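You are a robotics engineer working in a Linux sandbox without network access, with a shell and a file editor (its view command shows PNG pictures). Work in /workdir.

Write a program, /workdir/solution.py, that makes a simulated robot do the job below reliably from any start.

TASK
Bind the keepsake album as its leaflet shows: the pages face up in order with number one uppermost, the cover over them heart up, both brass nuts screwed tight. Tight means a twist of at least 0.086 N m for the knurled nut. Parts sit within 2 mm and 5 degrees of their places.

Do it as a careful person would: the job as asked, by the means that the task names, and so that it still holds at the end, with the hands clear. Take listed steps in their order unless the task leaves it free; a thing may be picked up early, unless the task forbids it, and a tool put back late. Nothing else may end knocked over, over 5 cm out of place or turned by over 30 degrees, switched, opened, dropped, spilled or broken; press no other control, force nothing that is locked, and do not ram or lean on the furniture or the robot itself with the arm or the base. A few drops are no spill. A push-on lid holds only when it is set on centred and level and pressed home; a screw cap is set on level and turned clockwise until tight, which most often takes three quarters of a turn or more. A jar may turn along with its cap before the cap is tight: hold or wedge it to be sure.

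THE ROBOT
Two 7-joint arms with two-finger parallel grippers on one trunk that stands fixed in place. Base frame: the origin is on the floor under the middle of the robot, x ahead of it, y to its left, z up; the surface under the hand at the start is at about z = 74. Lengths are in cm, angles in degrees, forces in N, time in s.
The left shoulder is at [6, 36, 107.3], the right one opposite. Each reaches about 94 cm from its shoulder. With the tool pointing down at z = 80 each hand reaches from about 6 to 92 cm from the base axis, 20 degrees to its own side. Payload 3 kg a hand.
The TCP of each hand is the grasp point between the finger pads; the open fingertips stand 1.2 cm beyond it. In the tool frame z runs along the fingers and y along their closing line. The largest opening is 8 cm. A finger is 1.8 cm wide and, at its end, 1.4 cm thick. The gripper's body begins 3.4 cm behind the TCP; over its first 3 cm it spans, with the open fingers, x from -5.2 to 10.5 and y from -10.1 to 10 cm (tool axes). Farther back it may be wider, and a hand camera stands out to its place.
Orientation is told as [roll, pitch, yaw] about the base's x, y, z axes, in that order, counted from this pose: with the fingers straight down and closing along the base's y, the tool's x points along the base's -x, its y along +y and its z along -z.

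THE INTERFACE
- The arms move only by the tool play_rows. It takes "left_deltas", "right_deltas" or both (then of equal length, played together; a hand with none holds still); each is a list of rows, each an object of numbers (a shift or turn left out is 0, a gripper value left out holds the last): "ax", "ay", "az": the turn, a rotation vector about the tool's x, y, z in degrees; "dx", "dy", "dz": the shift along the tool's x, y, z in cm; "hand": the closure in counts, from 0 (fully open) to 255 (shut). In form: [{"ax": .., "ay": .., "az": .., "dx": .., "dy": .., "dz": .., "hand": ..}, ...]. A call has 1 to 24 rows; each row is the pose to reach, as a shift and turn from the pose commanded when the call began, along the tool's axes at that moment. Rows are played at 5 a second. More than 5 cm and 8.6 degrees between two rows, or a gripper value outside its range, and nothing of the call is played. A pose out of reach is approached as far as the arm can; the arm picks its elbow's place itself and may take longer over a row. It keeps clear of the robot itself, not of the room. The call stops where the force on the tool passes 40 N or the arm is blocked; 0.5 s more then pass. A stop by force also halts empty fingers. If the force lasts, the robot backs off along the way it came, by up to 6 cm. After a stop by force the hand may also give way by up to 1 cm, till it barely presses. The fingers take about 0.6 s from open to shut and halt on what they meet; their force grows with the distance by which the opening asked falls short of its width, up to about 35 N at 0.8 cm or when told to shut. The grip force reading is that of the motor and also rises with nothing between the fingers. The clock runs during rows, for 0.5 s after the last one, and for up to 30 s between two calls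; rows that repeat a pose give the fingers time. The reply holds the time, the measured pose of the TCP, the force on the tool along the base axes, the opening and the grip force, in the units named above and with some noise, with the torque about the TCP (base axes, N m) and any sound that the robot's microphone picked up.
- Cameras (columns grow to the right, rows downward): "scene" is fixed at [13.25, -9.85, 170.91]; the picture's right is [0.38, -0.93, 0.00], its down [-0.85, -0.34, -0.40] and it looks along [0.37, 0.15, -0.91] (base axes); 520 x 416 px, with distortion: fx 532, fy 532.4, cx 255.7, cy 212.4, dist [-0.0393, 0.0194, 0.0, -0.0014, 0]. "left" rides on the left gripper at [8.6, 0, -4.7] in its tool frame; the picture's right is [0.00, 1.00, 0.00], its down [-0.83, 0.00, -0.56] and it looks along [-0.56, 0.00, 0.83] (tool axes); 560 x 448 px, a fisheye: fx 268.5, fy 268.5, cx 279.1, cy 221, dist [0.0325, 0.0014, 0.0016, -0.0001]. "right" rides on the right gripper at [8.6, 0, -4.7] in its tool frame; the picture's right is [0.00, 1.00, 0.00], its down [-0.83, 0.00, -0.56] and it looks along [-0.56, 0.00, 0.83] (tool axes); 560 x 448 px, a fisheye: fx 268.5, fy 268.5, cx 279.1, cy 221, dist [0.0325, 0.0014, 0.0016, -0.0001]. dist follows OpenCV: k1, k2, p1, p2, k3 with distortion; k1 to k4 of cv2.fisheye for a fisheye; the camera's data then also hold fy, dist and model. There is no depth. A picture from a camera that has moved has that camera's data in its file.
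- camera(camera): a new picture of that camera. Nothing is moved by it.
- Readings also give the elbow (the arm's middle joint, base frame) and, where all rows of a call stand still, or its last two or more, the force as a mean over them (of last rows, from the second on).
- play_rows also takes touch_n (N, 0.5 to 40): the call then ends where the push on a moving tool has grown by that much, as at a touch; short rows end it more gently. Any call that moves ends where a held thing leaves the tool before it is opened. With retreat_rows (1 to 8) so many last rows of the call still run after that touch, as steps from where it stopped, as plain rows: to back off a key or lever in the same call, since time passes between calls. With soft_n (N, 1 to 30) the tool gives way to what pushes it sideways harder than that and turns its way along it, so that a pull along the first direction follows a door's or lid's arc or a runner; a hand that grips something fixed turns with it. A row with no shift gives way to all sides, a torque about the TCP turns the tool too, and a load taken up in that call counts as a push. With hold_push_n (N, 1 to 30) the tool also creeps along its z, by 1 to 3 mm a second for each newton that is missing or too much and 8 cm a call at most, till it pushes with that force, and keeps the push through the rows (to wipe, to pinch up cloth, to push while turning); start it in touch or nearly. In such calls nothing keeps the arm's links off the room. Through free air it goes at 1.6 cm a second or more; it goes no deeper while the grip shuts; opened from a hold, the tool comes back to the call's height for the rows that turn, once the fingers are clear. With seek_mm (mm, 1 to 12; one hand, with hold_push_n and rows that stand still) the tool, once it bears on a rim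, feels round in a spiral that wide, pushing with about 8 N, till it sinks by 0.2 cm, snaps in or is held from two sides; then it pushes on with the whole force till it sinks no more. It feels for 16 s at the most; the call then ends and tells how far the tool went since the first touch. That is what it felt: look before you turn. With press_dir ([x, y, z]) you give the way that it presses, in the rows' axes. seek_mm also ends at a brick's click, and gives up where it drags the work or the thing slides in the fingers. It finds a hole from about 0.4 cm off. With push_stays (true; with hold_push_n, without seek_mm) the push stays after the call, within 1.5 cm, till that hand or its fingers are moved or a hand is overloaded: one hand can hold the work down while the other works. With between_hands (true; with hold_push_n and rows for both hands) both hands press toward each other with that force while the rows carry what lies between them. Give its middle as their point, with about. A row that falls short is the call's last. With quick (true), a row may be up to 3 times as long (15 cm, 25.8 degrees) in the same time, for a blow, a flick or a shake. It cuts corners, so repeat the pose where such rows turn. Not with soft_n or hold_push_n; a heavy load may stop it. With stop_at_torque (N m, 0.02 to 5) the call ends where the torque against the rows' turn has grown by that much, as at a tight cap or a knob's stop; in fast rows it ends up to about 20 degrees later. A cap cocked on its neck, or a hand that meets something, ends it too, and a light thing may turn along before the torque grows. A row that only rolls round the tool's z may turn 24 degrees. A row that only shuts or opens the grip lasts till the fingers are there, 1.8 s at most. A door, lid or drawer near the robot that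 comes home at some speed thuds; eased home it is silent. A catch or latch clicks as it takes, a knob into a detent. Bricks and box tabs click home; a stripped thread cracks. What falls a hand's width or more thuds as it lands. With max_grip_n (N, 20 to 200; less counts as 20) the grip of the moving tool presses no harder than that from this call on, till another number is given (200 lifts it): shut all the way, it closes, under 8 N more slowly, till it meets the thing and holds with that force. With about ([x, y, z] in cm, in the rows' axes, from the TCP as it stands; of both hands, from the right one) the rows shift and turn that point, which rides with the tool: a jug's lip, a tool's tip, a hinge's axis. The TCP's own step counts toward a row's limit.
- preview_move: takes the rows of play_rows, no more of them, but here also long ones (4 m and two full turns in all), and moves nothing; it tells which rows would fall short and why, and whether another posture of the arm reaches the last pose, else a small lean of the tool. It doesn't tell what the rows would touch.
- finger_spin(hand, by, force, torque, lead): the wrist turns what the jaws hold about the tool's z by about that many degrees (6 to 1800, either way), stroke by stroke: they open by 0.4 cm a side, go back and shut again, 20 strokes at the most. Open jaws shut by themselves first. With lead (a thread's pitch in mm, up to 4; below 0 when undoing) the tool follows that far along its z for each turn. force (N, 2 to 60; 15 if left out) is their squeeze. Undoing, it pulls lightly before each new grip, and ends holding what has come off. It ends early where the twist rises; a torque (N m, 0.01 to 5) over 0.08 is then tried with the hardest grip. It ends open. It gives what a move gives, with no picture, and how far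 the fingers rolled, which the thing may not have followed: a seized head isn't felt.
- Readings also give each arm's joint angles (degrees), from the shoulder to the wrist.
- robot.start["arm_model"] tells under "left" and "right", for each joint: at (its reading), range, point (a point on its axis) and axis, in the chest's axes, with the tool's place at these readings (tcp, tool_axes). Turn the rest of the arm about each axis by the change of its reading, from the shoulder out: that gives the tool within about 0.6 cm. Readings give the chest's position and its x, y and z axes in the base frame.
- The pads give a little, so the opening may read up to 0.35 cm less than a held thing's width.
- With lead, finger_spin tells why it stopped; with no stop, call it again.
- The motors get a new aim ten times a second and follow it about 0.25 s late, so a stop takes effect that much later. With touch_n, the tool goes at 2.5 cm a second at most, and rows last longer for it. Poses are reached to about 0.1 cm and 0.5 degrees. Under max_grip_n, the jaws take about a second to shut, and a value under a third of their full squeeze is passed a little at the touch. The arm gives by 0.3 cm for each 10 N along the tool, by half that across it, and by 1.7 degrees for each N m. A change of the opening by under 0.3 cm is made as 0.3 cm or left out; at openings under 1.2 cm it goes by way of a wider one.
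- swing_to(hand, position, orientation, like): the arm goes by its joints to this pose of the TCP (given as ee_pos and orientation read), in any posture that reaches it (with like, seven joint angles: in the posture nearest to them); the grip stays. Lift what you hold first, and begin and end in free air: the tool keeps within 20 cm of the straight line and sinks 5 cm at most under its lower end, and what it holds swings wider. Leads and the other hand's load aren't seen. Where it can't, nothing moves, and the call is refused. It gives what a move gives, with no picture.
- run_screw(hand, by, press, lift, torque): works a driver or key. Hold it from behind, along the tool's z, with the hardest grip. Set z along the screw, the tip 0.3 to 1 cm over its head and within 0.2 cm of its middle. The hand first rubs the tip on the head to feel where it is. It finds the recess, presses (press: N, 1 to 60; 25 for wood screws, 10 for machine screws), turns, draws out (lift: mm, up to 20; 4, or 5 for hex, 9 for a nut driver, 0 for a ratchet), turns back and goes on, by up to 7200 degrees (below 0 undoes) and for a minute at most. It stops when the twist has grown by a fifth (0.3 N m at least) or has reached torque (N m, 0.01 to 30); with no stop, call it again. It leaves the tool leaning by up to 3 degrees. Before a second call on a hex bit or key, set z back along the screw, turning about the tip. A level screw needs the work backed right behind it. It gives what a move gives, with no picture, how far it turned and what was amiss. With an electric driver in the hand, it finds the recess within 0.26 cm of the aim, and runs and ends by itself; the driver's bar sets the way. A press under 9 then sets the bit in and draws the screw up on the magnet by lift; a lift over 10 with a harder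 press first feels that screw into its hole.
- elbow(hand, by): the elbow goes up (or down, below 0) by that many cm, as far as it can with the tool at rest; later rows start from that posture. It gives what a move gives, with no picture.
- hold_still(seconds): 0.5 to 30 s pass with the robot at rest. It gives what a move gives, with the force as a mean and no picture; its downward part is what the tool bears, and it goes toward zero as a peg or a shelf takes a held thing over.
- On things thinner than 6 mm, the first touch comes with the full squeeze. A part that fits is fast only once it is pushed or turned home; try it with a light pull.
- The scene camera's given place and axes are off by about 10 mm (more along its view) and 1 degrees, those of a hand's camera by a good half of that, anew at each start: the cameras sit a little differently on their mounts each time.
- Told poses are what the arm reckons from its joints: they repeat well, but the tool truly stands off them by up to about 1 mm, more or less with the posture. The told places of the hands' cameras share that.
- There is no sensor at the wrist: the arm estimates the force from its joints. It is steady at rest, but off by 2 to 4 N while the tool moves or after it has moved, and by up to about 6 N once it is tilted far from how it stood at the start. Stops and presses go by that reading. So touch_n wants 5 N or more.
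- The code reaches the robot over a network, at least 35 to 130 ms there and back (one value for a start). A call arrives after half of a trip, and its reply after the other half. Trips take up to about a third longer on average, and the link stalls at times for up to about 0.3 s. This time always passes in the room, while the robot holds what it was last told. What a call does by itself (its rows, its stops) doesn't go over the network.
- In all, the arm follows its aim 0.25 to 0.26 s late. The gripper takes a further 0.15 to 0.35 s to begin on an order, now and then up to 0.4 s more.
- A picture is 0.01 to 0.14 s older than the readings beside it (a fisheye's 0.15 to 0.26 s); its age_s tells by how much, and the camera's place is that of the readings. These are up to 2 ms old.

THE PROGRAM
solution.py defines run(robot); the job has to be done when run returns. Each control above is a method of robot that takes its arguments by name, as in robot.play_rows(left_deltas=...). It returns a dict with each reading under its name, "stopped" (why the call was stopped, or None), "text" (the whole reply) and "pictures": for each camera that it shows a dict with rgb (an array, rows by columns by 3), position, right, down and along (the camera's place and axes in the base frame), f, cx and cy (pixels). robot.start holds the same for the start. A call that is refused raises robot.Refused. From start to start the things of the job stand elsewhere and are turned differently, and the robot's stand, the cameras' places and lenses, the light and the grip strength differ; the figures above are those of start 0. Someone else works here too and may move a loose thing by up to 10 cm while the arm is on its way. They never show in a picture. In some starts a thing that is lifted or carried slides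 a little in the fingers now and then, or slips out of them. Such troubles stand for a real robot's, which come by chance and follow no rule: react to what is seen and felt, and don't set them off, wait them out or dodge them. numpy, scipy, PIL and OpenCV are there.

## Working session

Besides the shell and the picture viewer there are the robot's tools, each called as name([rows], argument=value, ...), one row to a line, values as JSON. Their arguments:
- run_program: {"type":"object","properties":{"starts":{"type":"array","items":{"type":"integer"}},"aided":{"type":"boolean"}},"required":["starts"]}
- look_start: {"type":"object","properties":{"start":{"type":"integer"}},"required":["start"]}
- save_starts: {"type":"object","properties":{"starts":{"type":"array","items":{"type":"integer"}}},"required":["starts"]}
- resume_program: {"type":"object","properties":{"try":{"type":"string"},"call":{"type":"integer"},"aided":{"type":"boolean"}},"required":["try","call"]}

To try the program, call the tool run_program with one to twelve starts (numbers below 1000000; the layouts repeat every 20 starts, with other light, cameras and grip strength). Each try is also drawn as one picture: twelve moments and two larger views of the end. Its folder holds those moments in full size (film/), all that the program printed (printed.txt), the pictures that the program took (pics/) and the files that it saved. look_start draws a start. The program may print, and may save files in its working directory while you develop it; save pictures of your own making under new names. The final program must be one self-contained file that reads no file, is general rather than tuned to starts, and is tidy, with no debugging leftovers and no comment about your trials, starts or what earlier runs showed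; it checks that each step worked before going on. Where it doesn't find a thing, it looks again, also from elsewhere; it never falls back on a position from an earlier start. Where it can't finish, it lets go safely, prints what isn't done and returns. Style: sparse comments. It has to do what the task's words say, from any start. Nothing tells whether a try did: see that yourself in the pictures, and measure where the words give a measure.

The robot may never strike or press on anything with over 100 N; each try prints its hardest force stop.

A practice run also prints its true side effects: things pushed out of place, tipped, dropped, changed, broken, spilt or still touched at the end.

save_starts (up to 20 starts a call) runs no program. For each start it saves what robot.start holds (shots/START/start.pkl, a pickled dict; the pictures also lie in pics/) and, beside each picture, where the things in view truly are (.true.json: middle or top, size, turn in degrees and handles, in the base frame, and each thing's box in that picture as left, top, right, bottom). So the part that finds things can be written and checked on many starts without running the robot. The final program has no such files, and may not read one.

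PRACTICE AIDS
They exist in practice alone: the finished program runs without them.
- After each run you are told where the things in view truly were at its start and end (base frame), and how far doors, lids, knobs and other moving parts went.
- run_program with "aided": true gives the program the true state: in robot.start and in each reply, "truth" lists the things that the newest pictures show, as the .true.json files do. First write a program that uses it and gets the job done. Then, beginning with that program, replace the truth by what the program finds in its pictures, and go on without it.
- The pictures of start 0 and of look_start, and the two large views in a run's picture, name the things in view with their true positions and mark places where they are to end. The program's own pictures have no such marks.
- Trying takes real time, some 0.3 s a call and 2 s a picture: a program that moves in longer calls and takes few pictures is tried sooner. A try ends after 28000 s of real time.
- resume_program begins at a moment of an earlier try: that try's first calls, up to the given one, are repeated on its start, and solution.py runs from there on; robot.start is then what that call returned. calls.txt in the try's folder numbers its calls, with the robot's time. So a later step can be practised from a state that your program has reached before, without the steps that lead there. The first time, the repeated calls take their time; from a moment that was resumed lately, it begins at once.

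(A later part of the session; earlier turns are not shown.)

```bash
cd /workdir && cat dev/e1.py; cut -c1-600 runs/007_start1/printed.txt | tail -80; grep -n -i "spin" runs/004_start2/printed.txt | cut -c1-500 | head -30
```

```text
def run(robot):
    rd=dict(robot.start); L,R=Arm(robot,'left',rd),Arm(robot,'right',rd)
    T={t['name']:np.array(t['centre']) for t in rd['truth']}; C=T['back cover with posts']
    def st(a,tag,want):
        e=a.tool.p-want.p
        print(tag,'t',rd['t'],'err',e,rotvec(a.tool.R@want.R.T),'j',a.read('joint angles'),'elbow',a.read('elbow'),'F',a.read('ft_force'))
    for a,P in ((L,[((46,28,100),-90),((47,25,86),0),((47,25,86),-180),((45,C[1]+36,102),0)]),(R,[((46,-28,100),90),((47,-21,86),-90),((C[0],C[1],84),-90),((47,-21,86),0),((45,-38,102),0)])):
        for p,y in P:
            w=tool_pose(p,y); t=time.process_time(); j=a.posture(w); print(j,time.process_time()-t); print(a.swing(w)); st(a,'swing',w)
    print(rd['text'])
    a=L
    w=tool_pose((C[0],C[1]+20,85),-90); a.swing(w); st(a,'swing',w)
    rng=np.random.default_rng(0)
    for k in range(6):
        w=tool_pose((C[0]+rng.uniform(-.5,.5),C[1]+rng.uniform(-.5,.5),82),-90)
        b=w.shifted([0,-2.8,0]); a.glide(b); st(a,'before',b)
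        a.glide(w,step=1); st(a,' over',w)
        w2=w.shifted([0,0,-0.5]); a.glide(w2,step=0.15); st(a,' down',w2)
        e=(w2.p-a.tool.p)*[1,1,0]
        w3=w.shifted([0,0,-0.9]); a.glide(w3.shifted(e),step=0.15); st(a,' corr',w3)
        w3=w.shifted([0,0,-1.3]); a.glide(w3.shifted(e),step=0.15); st(a,' more',w3)
        a.glide(w.shifted([0,10,2]))
    # roll rows
    w=tool_pose((C[0],C[1]+6,85),55); a.swing(w); st(a,'swing',w)
    for k in range(2):
        for y0,y1 in ((55,-185),(-185,55)):
            P=[tool_pose(w.p,y) for y in np.linspace(y0,y1,13)[1:]]
            for part in (P[:6],P[6:]):
                try: a.play(part)
                except robot.Refused: break
                st(a,'roll',part[-1])
    # tilt
    for pitch in (40,50,55,60,65):
        az=heading(np.array([C[0]-10,C[1]-10,0])-a.shoulder)
        w=tool_pose((C[0]-10,C[1]-10,83),az+180,pitch); a.grip(1.8); print(a.swing(w)); st(a,'tilt %d'%pitch,w)
        a.glide(w.at_height(79)); ok=a.glide(w.at_height(75.8),step=0.2,touch_n=8); st(a,' low',w.at_height(74.9)); print(rd['left_wrist_torque'])
        robot.camera(camera='scene'); a.look(); a.glide(w)
import time
right_ee_pos: [44.97, -38.01, 101.96]
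right_orientation: [0.1, -0.1, 0.1]
right_ft_force: [1.0, 1.1, -0.6]
right_wrist_torque: [0.0, 0.15, -0.02]
right_width: 8.01
right_grip_force: 0.1
right_joint angles: [-2.6, -24.0, -0.4, 151.5, -0.1, 52.3, -3.0]
right_elbow: [0.71, -35.8, 139.5]
chest position: [-0.02, 0.02, 107.31]
chest axes: [[1.0, -0.0002, 0.0], [0.0002, 1.0, 0.0], [0.0, 0.0, 1.0]]
swing t 32.8 err [ 0.01 -0.07 -0.01] [ 0.1  0.1 -0.1] j [ 13.6   9.5   1.1 145.7  -0.6  25.  -74.8] elbow [ 19.02  32.69 137.12] F [-3.7 -1.1  0.8]
before t 35.1 err [ 0.   -0.04 -0.03] [0.1 0.1 0. ] j [ 31.   26.5   6.7 124.1  -6.   29.9 -47.8] elbow [ 23.89  24.2  131.9 ] F [-2.6  1.5  0.4]
 over t 36.4 err [-0.01  0.01 -0.01] [0.1 0.1 0. ] j [ 28.6  24.4   6.6 127.7  -5.7  28.3 -50.3] elbow [ 23.49  25.28 132.72] F [-0.9  0.4 -1.5]
 down t 38.0 err [-0.04  0.03  0.04] [0.1 0.1 0. ] j [ 28.7  25.    6.5 127.6  -5.9  27.8 -50.1] elbow [ 23.78  25.21 132.49] F [-0.5  0.   1. ]
 corr t 39.3 err [ 0.   -0.03  0.01] [0.1 0.1 0.1] j [ 28.8  25.7   6.4 127.4  -6.   27.4 -50. ] elbow [ 24.02  25.1  132.2 ] F [-1.8  0.9 -0.6]
 more t 40.7 err [ 0.05 -0.06  0.01] [0.1 0.1 0. ] j [ 28.8  26.2   6.3 127.2  -6.2  26.9 -49.9] elbow [ 24.2   24.9  131.99] F [-1.9 -0.4 -2. ]
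before t 43.8 err [-0.03 -0.02 -0.01] [0.1 0.1 0. ] j [ 31.9  26.    6.4 124.7  -5.7  29.7 -47.4] elbow [ 23.59  23.99 132.09] F [-2.7 -0.5 -0.3]
 over t 45.2 err [-0.05 -0.01  0.03] [0.1 0.1 0.1] j [ 29.5  23.9   6.3 128.5  -5.4  28.  -49.8] elbow [ 23.2   25.19 132.92] F [-1.1 -0.9 -0.8]
 down t 46.7 err [0.03 0.01 0.03] [0.1 0.1 0. ] j [ 29.6  24.7   6.2 128.2  -5.6  27.5 -49.8] elbow [ 23.51  24.99 132.62] F [-0.8  0.1  2.1]
 corr t 48.1 err [-0.   -0.02  0.01] [0.1 0.1 0. ] j [ 29.7  25.2   6.1 128.1  -5.8  27.  -49.6] elbow [ 23.71  24.92 132.41] F [-0.2  1.1  1.3]
 more t 49.4 err [-0.   -0.01  0.02] [0.1 0.1 0. ] j [ 29.7  25.8   6.  128.   -5.9  26.6 -49.5] elbow [ 23.91  24.79 132.21] F [-1.   0.5  0.5]
before t 52.5 err [-0.04  0.01  0.01] [0.1 0.1 0. ] j [ 31.   26.    6.  124.7  -5.4  29.8 -48.9] elbow [ 23.7   24.3  132.11] F [-0.8  1.4  1.5]
 over t 53.9 err [ 0.02 -0.01  0.02] [0.1 0.1 0.1] j [ 28.7  24.1   5.9 128.2  -5.1  28.1 -51.3] elbow [ 23.48  25.51 132.8 ] F [-0.5 -1.3  0.2]
 down t 55.4 err [-0.01 -0.01  0.  ] [0.1 0.1 0. ] j [ 28.8  24.8   5.8 128.   -5.3  27.5 -51.2] elbow [ 23.69  25.3  132.48] F [-2.5 -0.1  1.4]
 corr t 56.8 err [-0.02 -0.02 -0.04] [0.1 0.1 0. ] j [ 28.8  25.4   5.8 127.9  -5.4  27.  -51.1] elbow [ 24.01  25.19 132.3 ] F [-1.1  1.7  1. ]
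 more t 58.2 err [-0.   -0.02 -0.01] [0.1 0.1 0. ] j [ 28.9  26.    5.7 127.8  -5.6  26.6 -51. ] elbow [ 24.2   25.   132.11] F [-1.2  0.3  2.6]
before t 61.3 err [-0.03  0.   -0.03] [0.2 0.1 0. ] j [ 29.7  26.1   7.6 124.7  -6.8  29.7 -47.6] elbow [ 23.91  24.49 132.11] F [0.5 1.7 2.6]
 over t 62.6 err [-0.05  0.   -0.03] [0.1 0.1 0.1] j [ 27.3  24.1   7.5 128.3  -6.5  28.  -50.1] elbow [ 23.59  25.72 132.79] F [-2.2 -0.8 -0.7]
 down t 64.2 err [-0.05 -0.03 -0.02] [0.1 0.1 0. ] j [ 27.4  24.8   7.4 128.2  -6.7  27.5 -49.9] elbow [ 23.89  25.5  132.5 ] F [-3.1  0.3  0.4]
 corr t 65.5 err [ 0.05  0.04 -0.05] [0.1 0.1 0. ] j [ 27.4  25.5   7.3 128.   -6.9  27.  -49.9] elbow [ 24.2   25.4  132.31] F [-2.8  0.9  0.5]
 more t 66.9 err [ 0.05  0.01 -0.04] [0.1 0.1 0. ] j [ 27.4  26.    7.2 127.8  -7.   26.6 -49.8] elbow [ 24.29  25.32 132.1 ] F [-2.1 -1.2  0.4]
before t 70.0 err [ 0.01 -0.02 -0.05] [0.2 0.2 0. ] j [ 29.9  25.9   7.2 125.   -6.4  29.6 -48. ] elbow [ 23.81  24.5  132.08] F [-0.7 -0.8 -0.2]
 over t 71.3 err [ 0.01 -0.01  0.02] [0.1 0.1 0. ] j [ 27.5  23.9   7.1 128.6  -6.1  27.9 -50.5] elbow [ 23.52  25.69 132.9 ] F [-2.5  1.5  0.4]
 down t 72.9 err [ 0.01 -0.03  0.05] [0.1 0.1 0. ] j [ 27.6  24.5   7.  128.5  -6.3  27.4 -50.3] elbow [ 23.8   25.61 132.6 ] F [-1.6  0.4  0.8]
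 corr t 74.3 err [-0.01  0.03  0.04] [0.1 0.1 0. ] j [ 27.6  25.    6.9 128.5  -6.5  26.9 -50.3] elbow [ 24.02  25.51 132.5 ] F [-1.7  0.2  0.5]
 more t 75.6 err [0.01 0.04 0.01] [0.1 0.1 0. ] j [ 27.7  25.7   6.8 128.3  -6.6  26.5 -50.2] elbow [ 24.2   25.28 132.2 ] F [-0.7  1.1  1.2]
before t 78.7 err [-0.04 -0.    0.06] [0.1 0.1 0. ] j [ 30.6  26.7   7.1 123.5  -6.4  30.3 -47.4] elbow [ 24.02  24.08 131.9 ] F [-0.5  0.8 -2.5]
 over t 80.1 err [-0.03  0.06  0.02] [0.1 0.1 0.1] j [ 28.2  24.7   7.  127.1  -6.1  28.6 -49.9] elbow [ 23.7   25.31 132.59] F [-2.4  0.4 -1.2]
 down t 81.6 err [-0.01  0.07 -0.02] [0.1 0.1 0. ] j [ 28.3  25.4   6.9 127.   -6.3  28.  -49.8] elbow [ 24.01  25.2  132.3 ] F [-0.9  0.9  1.6]
 corr t 83.0 err [ 0.02 -0.04 -0.02] [0.1 0.1 0. ] j [ 28.4  26.1   6.8 126.7  -6.5  27.6 -49.6] elbow [ 24.2   25.   132.09] F [-0.9  0.5  0.5]
 more t 84.3 err [ 0.01 -0.04  0.01] [0.1 0.1 0. ] j [ 28.5  26.6   6.8 126.6  -6.6  27.2 -49.5] elbow [ 24.41  24.9  131.91] F [-1.5 -0.5  0.7]
swing t 90.1 err [ 0.01 -0.01 -0.03] [ 0.25 -0.17 -0.2 ] j [ 30.4  16.   -0.3 135.4  -0.4  28.7  85.3] elbow [ 20.4  27.6 135.4] F [ 0.2 -0.1 -1.5]
roll t 92.0 err [-0.01 -0.03 -0.01] [-0.09 -0.04 -0.1 ] j [ 10.2  16.9  18.8 135.2 -11.   29.1 -27.2] elbow [ 21.9   30.41 135.29] F [-0.7 -0.7 -0.4]
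roll t 94.0 err [ 0.02  0.03 -0.04] [-0.23 -0.28 -0.1 ] j [ -11.3   21.    39.   134.6  -25.7   31.1 -136.9] elbow [ 24.    34.31 134.5 ] F [-2.   0.4  0. ]
roll t 96.0 err [ 0.04 -0.02 -0.01] [-0.01 -0.22  0.1 ] j [ 10.5  16.9  18.5 135.2 -11.3  29.  -26.8] elbow [ 21.91  30.39 135.29] F [-0.8 -0.4 -1.8]
roll t 97.9 err [ 0.01 -0.02 -0.03] [-0.06 -0.08  0.1 ] j [ 30.6  15.9  -0.5 135.5   0.3  28.5  85. ] elbow [ 20.3   27.61 135.4 ] F [-2.9  0.5 -1.4]
roll t 99.9 err [-0.02 -0.01  0.  ] [ 0.04 -0.09 -0.  ] j [ 10.6  16.8  18.4 135.3 -11.   29.2 -27.1] elbow [ 21.9   30.4  135.32] F [-2.9 -2.2  1.3]
roll t 101.8 err [ 0.03 -0.04 -0.02] [ 0.13  0.29 -0.  ] j [ -10.8   21.1   38.8  134.1  -25.2   32.  -137.1] elbow [ 24.01  34.2  134.49] F [ 0.8 -1.6 -0.9]
roll t 103.8 err [0.04 0.03 0.  ] [0.  0.  0.3] j [ 10.6  16.9  18.4 135.2 -10.8  29.2 -27. ] elbow [ 21.88  30.39 135.29] F [-0.8  0.6 -0.7]
roll t 105.7 err [ 0.02 -0.05 -0.01] [ 0.06  0.08 -0.  ] j [ 30.8  16.   -0.6 135.3   0.3  28.8  84.9] elbow [ 20.29  27.6  135.4 ] F [-2.  -0.5 -0.5]
False
tilt 40 t 108.3 err [10.03 15.97  1.99] [ 42.82   1.76 -71.25] j [ 30.7  16.   -0.6 135.3   0.3  28.8  84.9] elbow [ 20.29  27.6  135.4 ] F [-2.2 -0.2 -0.4]
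  [58] STOP play_rows stopped in row 16 (left hand): the force on the tool changed by as much as was asked; the commanded pose now lies on the row's line, as far along as t
 low t 117.3 err [ 0.01 -0.04  1.52] [-0.07  0.24 -0.03] j [110.   50.6 -49.3 128.4 148.2  28.2  68.4] elbow [  2.41   7.71 123.2 ] F [-0.8 -1.7  0.5]
[0.17, -0.04, 0.14]
False
tilt 50 t 119.6 err [-0.05  0.06 -0.05] [ 7.79  6.11 -0.02] j [113.5  39.8 -54.1 131.8 140.3  22.1  69.6] elbow [  2.6   11.41 128.5 ] F [-0.4 -1.1 -1.4]
  [64] STOP play_rows stopped in row 17 (left hand): the force on the tool changed by as much as was asked; the commanded pose now lies on the row's line, as far along as t
 low t 124.8 err [0.04 0.03 1.47] [0.24 0.03 0.12] j [126.1  69.2 -59.1 133.3 162.9  41.4  77.3] elbow [ -6.6    6.69 114.61] F [-0.3 -0.2  1. ]
[0.06, -0.11, 0.05]
False
tilt 55 t 127.0 err [-0.06  0.02 -0.04] [3.7  3.05 0.16] j [130.7  61.4 -66.6 137.8 154.4  39.2  79. ] elbow [ -7.28   8.8  119.61] F [-0.6 -0.1  0.3]
  [69] SHORT left hand out of reach, approached as far as the arm can: row 2 (row 2: joint 5 at its end (1 is at the shoulder); short by 1.3 cm and 2.0 degrees)
  [70] SHORT left hand out of reach, approached as far as the arm can: row 3 (row 3: joint 5 at its end (1 is at the shoulder); short by 0.5 cm and 0.0 degrees)
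 low t 129.2 err [-0.07  0.01  5.28] [0.96 0.87 0.18] j [136.9  80.1 -65.4 138.1 163.6  46.3  90.9] elbow [-12.02   8.8  109.3 ] F [ 0.1 -2.   0.9]
[0.21, -0.07, 0.17]
False
tilt 60 t 131.2 err [ 0.01 -0.02 -0.09] [ 4.03  3.29 -0.44] j [137.1  75.4 -68.3 139.9 161.4  46.1  87.7] elbow [-11.71   8.99 112.32] F [-1.5 -0.3 -1.5]
  [75] SHORT left hand out of reach, approached as far as the arm can: row 1 (row 1: joint 5 at its end (1 is at the shoulder); short by 1.5 cm and 2.0 degrees)
  [76] SHORT left hand out of reach, approached as far as the arm can: row 3 (row 3: joint 5 at its end (1 is at the shoulder); short by 0.4 cm and 0.0 degrees)
 low t 133.3 err [ 0.03 -0.07  7.4 ] [ 3.74  2.69 -0.41] j [138.2  79.3 -67.6 139.7 163.4  46.9  90.1] elbow [-12.49   9.19 110.1 ] F [-1.3  2.1  0.3]
[0.0, -0.31, 0.17]
  [79] SHORT left hand out of reach, approached as far as the arm can: row 1 (row 1: joint 5 at its end (1 is at the shoulder); short by 0.7 cm and 5.0 degrees)
False
tilt 65 t 135.1 err [ 0.02 -0.07 -0.69] [ 7.62  5.85 -0.4 ] j [138.2  79.3 -67.6 139.7 163.4  46.9  90.1] elbow [-12.49   9.19 110.1 ] F [-1.5  2.1  0.3]
  [81] SHORT left hand out of reach, approached as far as the arm can: row 1 (row 1: joint 5 at its end (1 is at the shoulder); short by 1.7 cm and 5.0 degrees)
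  [82] SHORT left hand out of reach, approached as far as the arm can: row 2 (row 2: joint 5 at its end (1 is at the shoulder); short by 0.4 cm and 1.0 degrees)
 low t 136.9 err [ 0.01 -0.08  7.41] [ 7.62  5.85 -0.4 ] j [137.9  78.6 -67.6 139.6 163.4  46.7  89.3] elbow [-12.31   9.1  110.49] F [-0.4  1.6  0.4]
[0.02, -0.27, 0.09]
  [85] SHORT left hand out of reach, approached as far as the arm can: row 1 (row 1: joint 5 at its end (1 is at the shoulder); short by 0.3 cm and 5.0 degrees)
```

```bash
cd /workdir && for r in 002_start0 003_start2 004_start2; do echo == $r; cut -c1-420 runs/$r/printed.txt | grep -v '^ *$' | tail -32; done
```

```text
== 002_start0
right_wrist_torque: [-0.08, 0.05, -0.04]
right_width: 7.99
right_grip_force: 0.1
right_joint angles: [37.3, 25.6, -5.5, 121.0, 4.4, 33.6, 118.7]
right_elbow: [23.2, -23.9, 132.19]
right joints allow a turn about the tool's z of: [30.0, -360.0]
chest position: [-0.01, -0.01, 107.3]
chest axes: [[1.0, 0.0001, 0.0], [-0.0001, 1.0, 0.0002], [0.0, -0.0002, 1.0]]
STOP stopped in row 3 (right hand): the force on the tool passed its limit at 54 N (the readings are from after the stop) (hand on the other arm); the commanded pose is now the measured one
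t: 38.6
left_ee_pos: [47.42, 13.78, 82.85]
left_orientation: [-1.6, 2.3, 75.3]
left_ft_force: [0.4, 2.1, -1.5]
left_wrist_torque: [-0.21, -0.02, -0.1]
left_width: 7.99
left_grip_force: 0.1
left_joint angles: [-57.7, 79.1, 81.4, 136.8, -89.0, 73.5, -206.4]
left_elbow: [29.58, 58.12, 112.1]
right_ee_pos: [52.31, -0.18, 83.85]
right_orientation: [-1.2, 3.0, -93.6]
right_ft_force: [-0.6, 2.5, -1.2]
right_wrist_torque: [-0.16, 0.05, 0.14]
right_width: 7.99
right_grip_force: 0.0
right_joint angles: [55.4, 27.8, -17.9, 119.8, 20.6, 34.1, 115.9]
right_elbow: [20.39, -19.62, 131.61]
right hand out of reach, approached as far as the arm can: row 3 (row 3: the arm would meet the other arm; short by 0.8 cm and 0.0 degrees)
right joints allow a turn about the tool's z of: [10.0, -360.0]
chest position: [-0.07, 0.13, 107.29]
chest axes: [[1.0, 0.0001, 0.0007], [-0.0001, 1.0, -0.0012], [-0.0007, 0.0012, 1.0]]
stops so far: 1, the hardest at 54 N
stopped in row 3 (right hand): the force on the tool passed its limit at 54 N (the readings are from after the stop) (hand on the other arm); the commanded pose is now the measured one
== 003_start2
right_ee_pos: [43.2, -34.3, 92.94]
right_orientation: [0.5, 0.0, -63.4]
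right_ft_force: [-1.0, 0.7, 0.1]
right_mean force: [-1.05, 0.76, 0.21]
right_wrist_torque: [-0.11, 0.01, 0.0]
right_width: 6.65
right_grip_force: 0.0
right_joint angles: [49.3, -23.9, -51.5, 159.1, -29.4, 39.7, 87.1]
right_elbow: [5.58, -46.41, 138.29]
chest position: [-0.01, 0.01, 107.31]
chest axes: [[1.0, 0.0, 0.0], [0.0, 1.0, 0.0], [0.0, 0.0, 1.0]]
stops so far: 2
fingers rolled: 555.0
strokes: 7
stopped: the twist at the wrist rose to the torque asked for
[{'name': 'knurled nut', 'centre': [52.1, 10.2, 77.8], 'size': [1.8, 1.8, 1.3], 'yaw': -62.0, 'tilt': 0, 'foot_top_z': [77.1, 78.4]}, {'name': 'knurled nut', 'centre': [44.0, 9.4, 75.5], 'size': [1.8, 1.8, 1.3], 'yaw': 101.0, 'tilt': 0, 'foot_top_z': [74.9, 76.2]}]
SHORT left [np.float64(44.0), np.float64(9.4), 84] 0 ['left hand out of reach, approached as far as the arm can: row 6 (row 6: joint 7 at its end (1 is at the shoulder); short by 0.2 cm and 6.0 degrees)']
Traceback (most recent call last):
  File "solution.py", line 44, in run
    try: main(b)
         ~~~~^^^
  File "solution.py", line 69, in main
    b.go(h,[c[0],c[1],84],0); b.grip(h,3.5); b.snap(h,'nut above')
    ~~~~^^^^^^^^^^^^^^^^^^^^
  File "solution.py", line 32, in go
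    if 'out of reach' in o['text']: print('SHORT',h,p,yaw,[l for l in o['text'].split('\n') if 'out of reach' in l]); raise RuntimeError
                                                                                                                      ^^^^^^^^^^^^^^^^^^
RuntimeError
== 004_start2
0.12
['t: 277.9', 'left_ee_pos: [52.13, 10.23, 78.91]', 'left_orientation: [0.0, 1.5, -104.2]', 'left_mean force: [-1.23, -0.79, 0.99]', 'left_wrist_torque: [0.04, -0.07, -0.08]', 'left_width: 2.83', 'left_grip_force: 0.0', 'left_joint angles: [6.3, 29.0, 20.5, 129.1, -26.3, 26.2, -55.7]', 'stops so far: 2', 'fingers rolled: 2.0', 'strokes: 2', 'stopped: the twist at the wrist rose to the torque asked for']
[([52.1, 10.2, 77.8], -66.0, 0), ([44.0, 9.4, 75.5], 101.0, 0)] [([50.2, 4.4, 76.9], -90.0)]
0.2
['t: 288.6', 'left_ee_pos: [52.09, 10.23, 78.95]', 'left_orientation: [-1.4, -0.7, 135.7]', 'left_mean force: [0.17, 0.22, 0.41]', 'left_wrist_torque: [-0.02, -0.01, -0.08]', 'left_width: 2.8', 'left_grip_force: 0.1', 'left_joint angles: [-15.4, 36.5, 41.3, 127.0, -48.4, 33.9, -161.4]', 'stops so far: 2', 'fingers rolled: 120.0', 'strokes: 2']
[([52.1, 10.2, 77.8], -68.0, 0), ([44.0, 9.4, 75.5], 101.0, 0)] [([50.2, 4.5, 76.9], -90.0)]
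0.3
['t: 304.1', 'left_ee_pos: [52.02, 10.25, 79.04]', 'left_orientation: [-1.3, -0.5, 136.1]', 'left_mean force: [-0.47, 0.32, 1.1]', 'left_wrist_torque: [-0.03, -0.06, -0.04]', 'left_width: 2.77', 'left_grip_force: 0.1', 'left_joint angles: [-15.7, 36.3, 41.5, 127.2, -48.5, 33.7, -161.0]', 'stops so far: 2', 'fingers rolled: 120.0', 'strokes: 2']
[([52.1, 10.2, 77.8], -70.0, 0), ([44.0, 9.4, 75.5], 101.0, 0)] [([50.2, 4.5, 76.9], -90.0)]
0.5
['t: 319.0', 'left_ee_pos: [52.03, 10.26, 79.15]', 'left_orientation: [-1.4, -0.3, 136.1]', 'left_mean force: [-0.32, 0.29, 0.69]', 'left_wrist_torque: [-0.04, 0.03, -0.11]', 'left_width: 2.75', 'left_grip_force: 0.1', 'left_joint angles: [-15.9, 36.1, 41.7, 127.4, -48.7, 33.5, -160.8]', 'stops so far: 2', 'fingers rolled: 120.0', 'strokes: 2']
[([52.1, 10.2, 77.8], -70.0, 0), ([44.0, 9.4, 75.5], 101.0, 0)] [([50.1, 4.5, 76.9], -90.0)]
```

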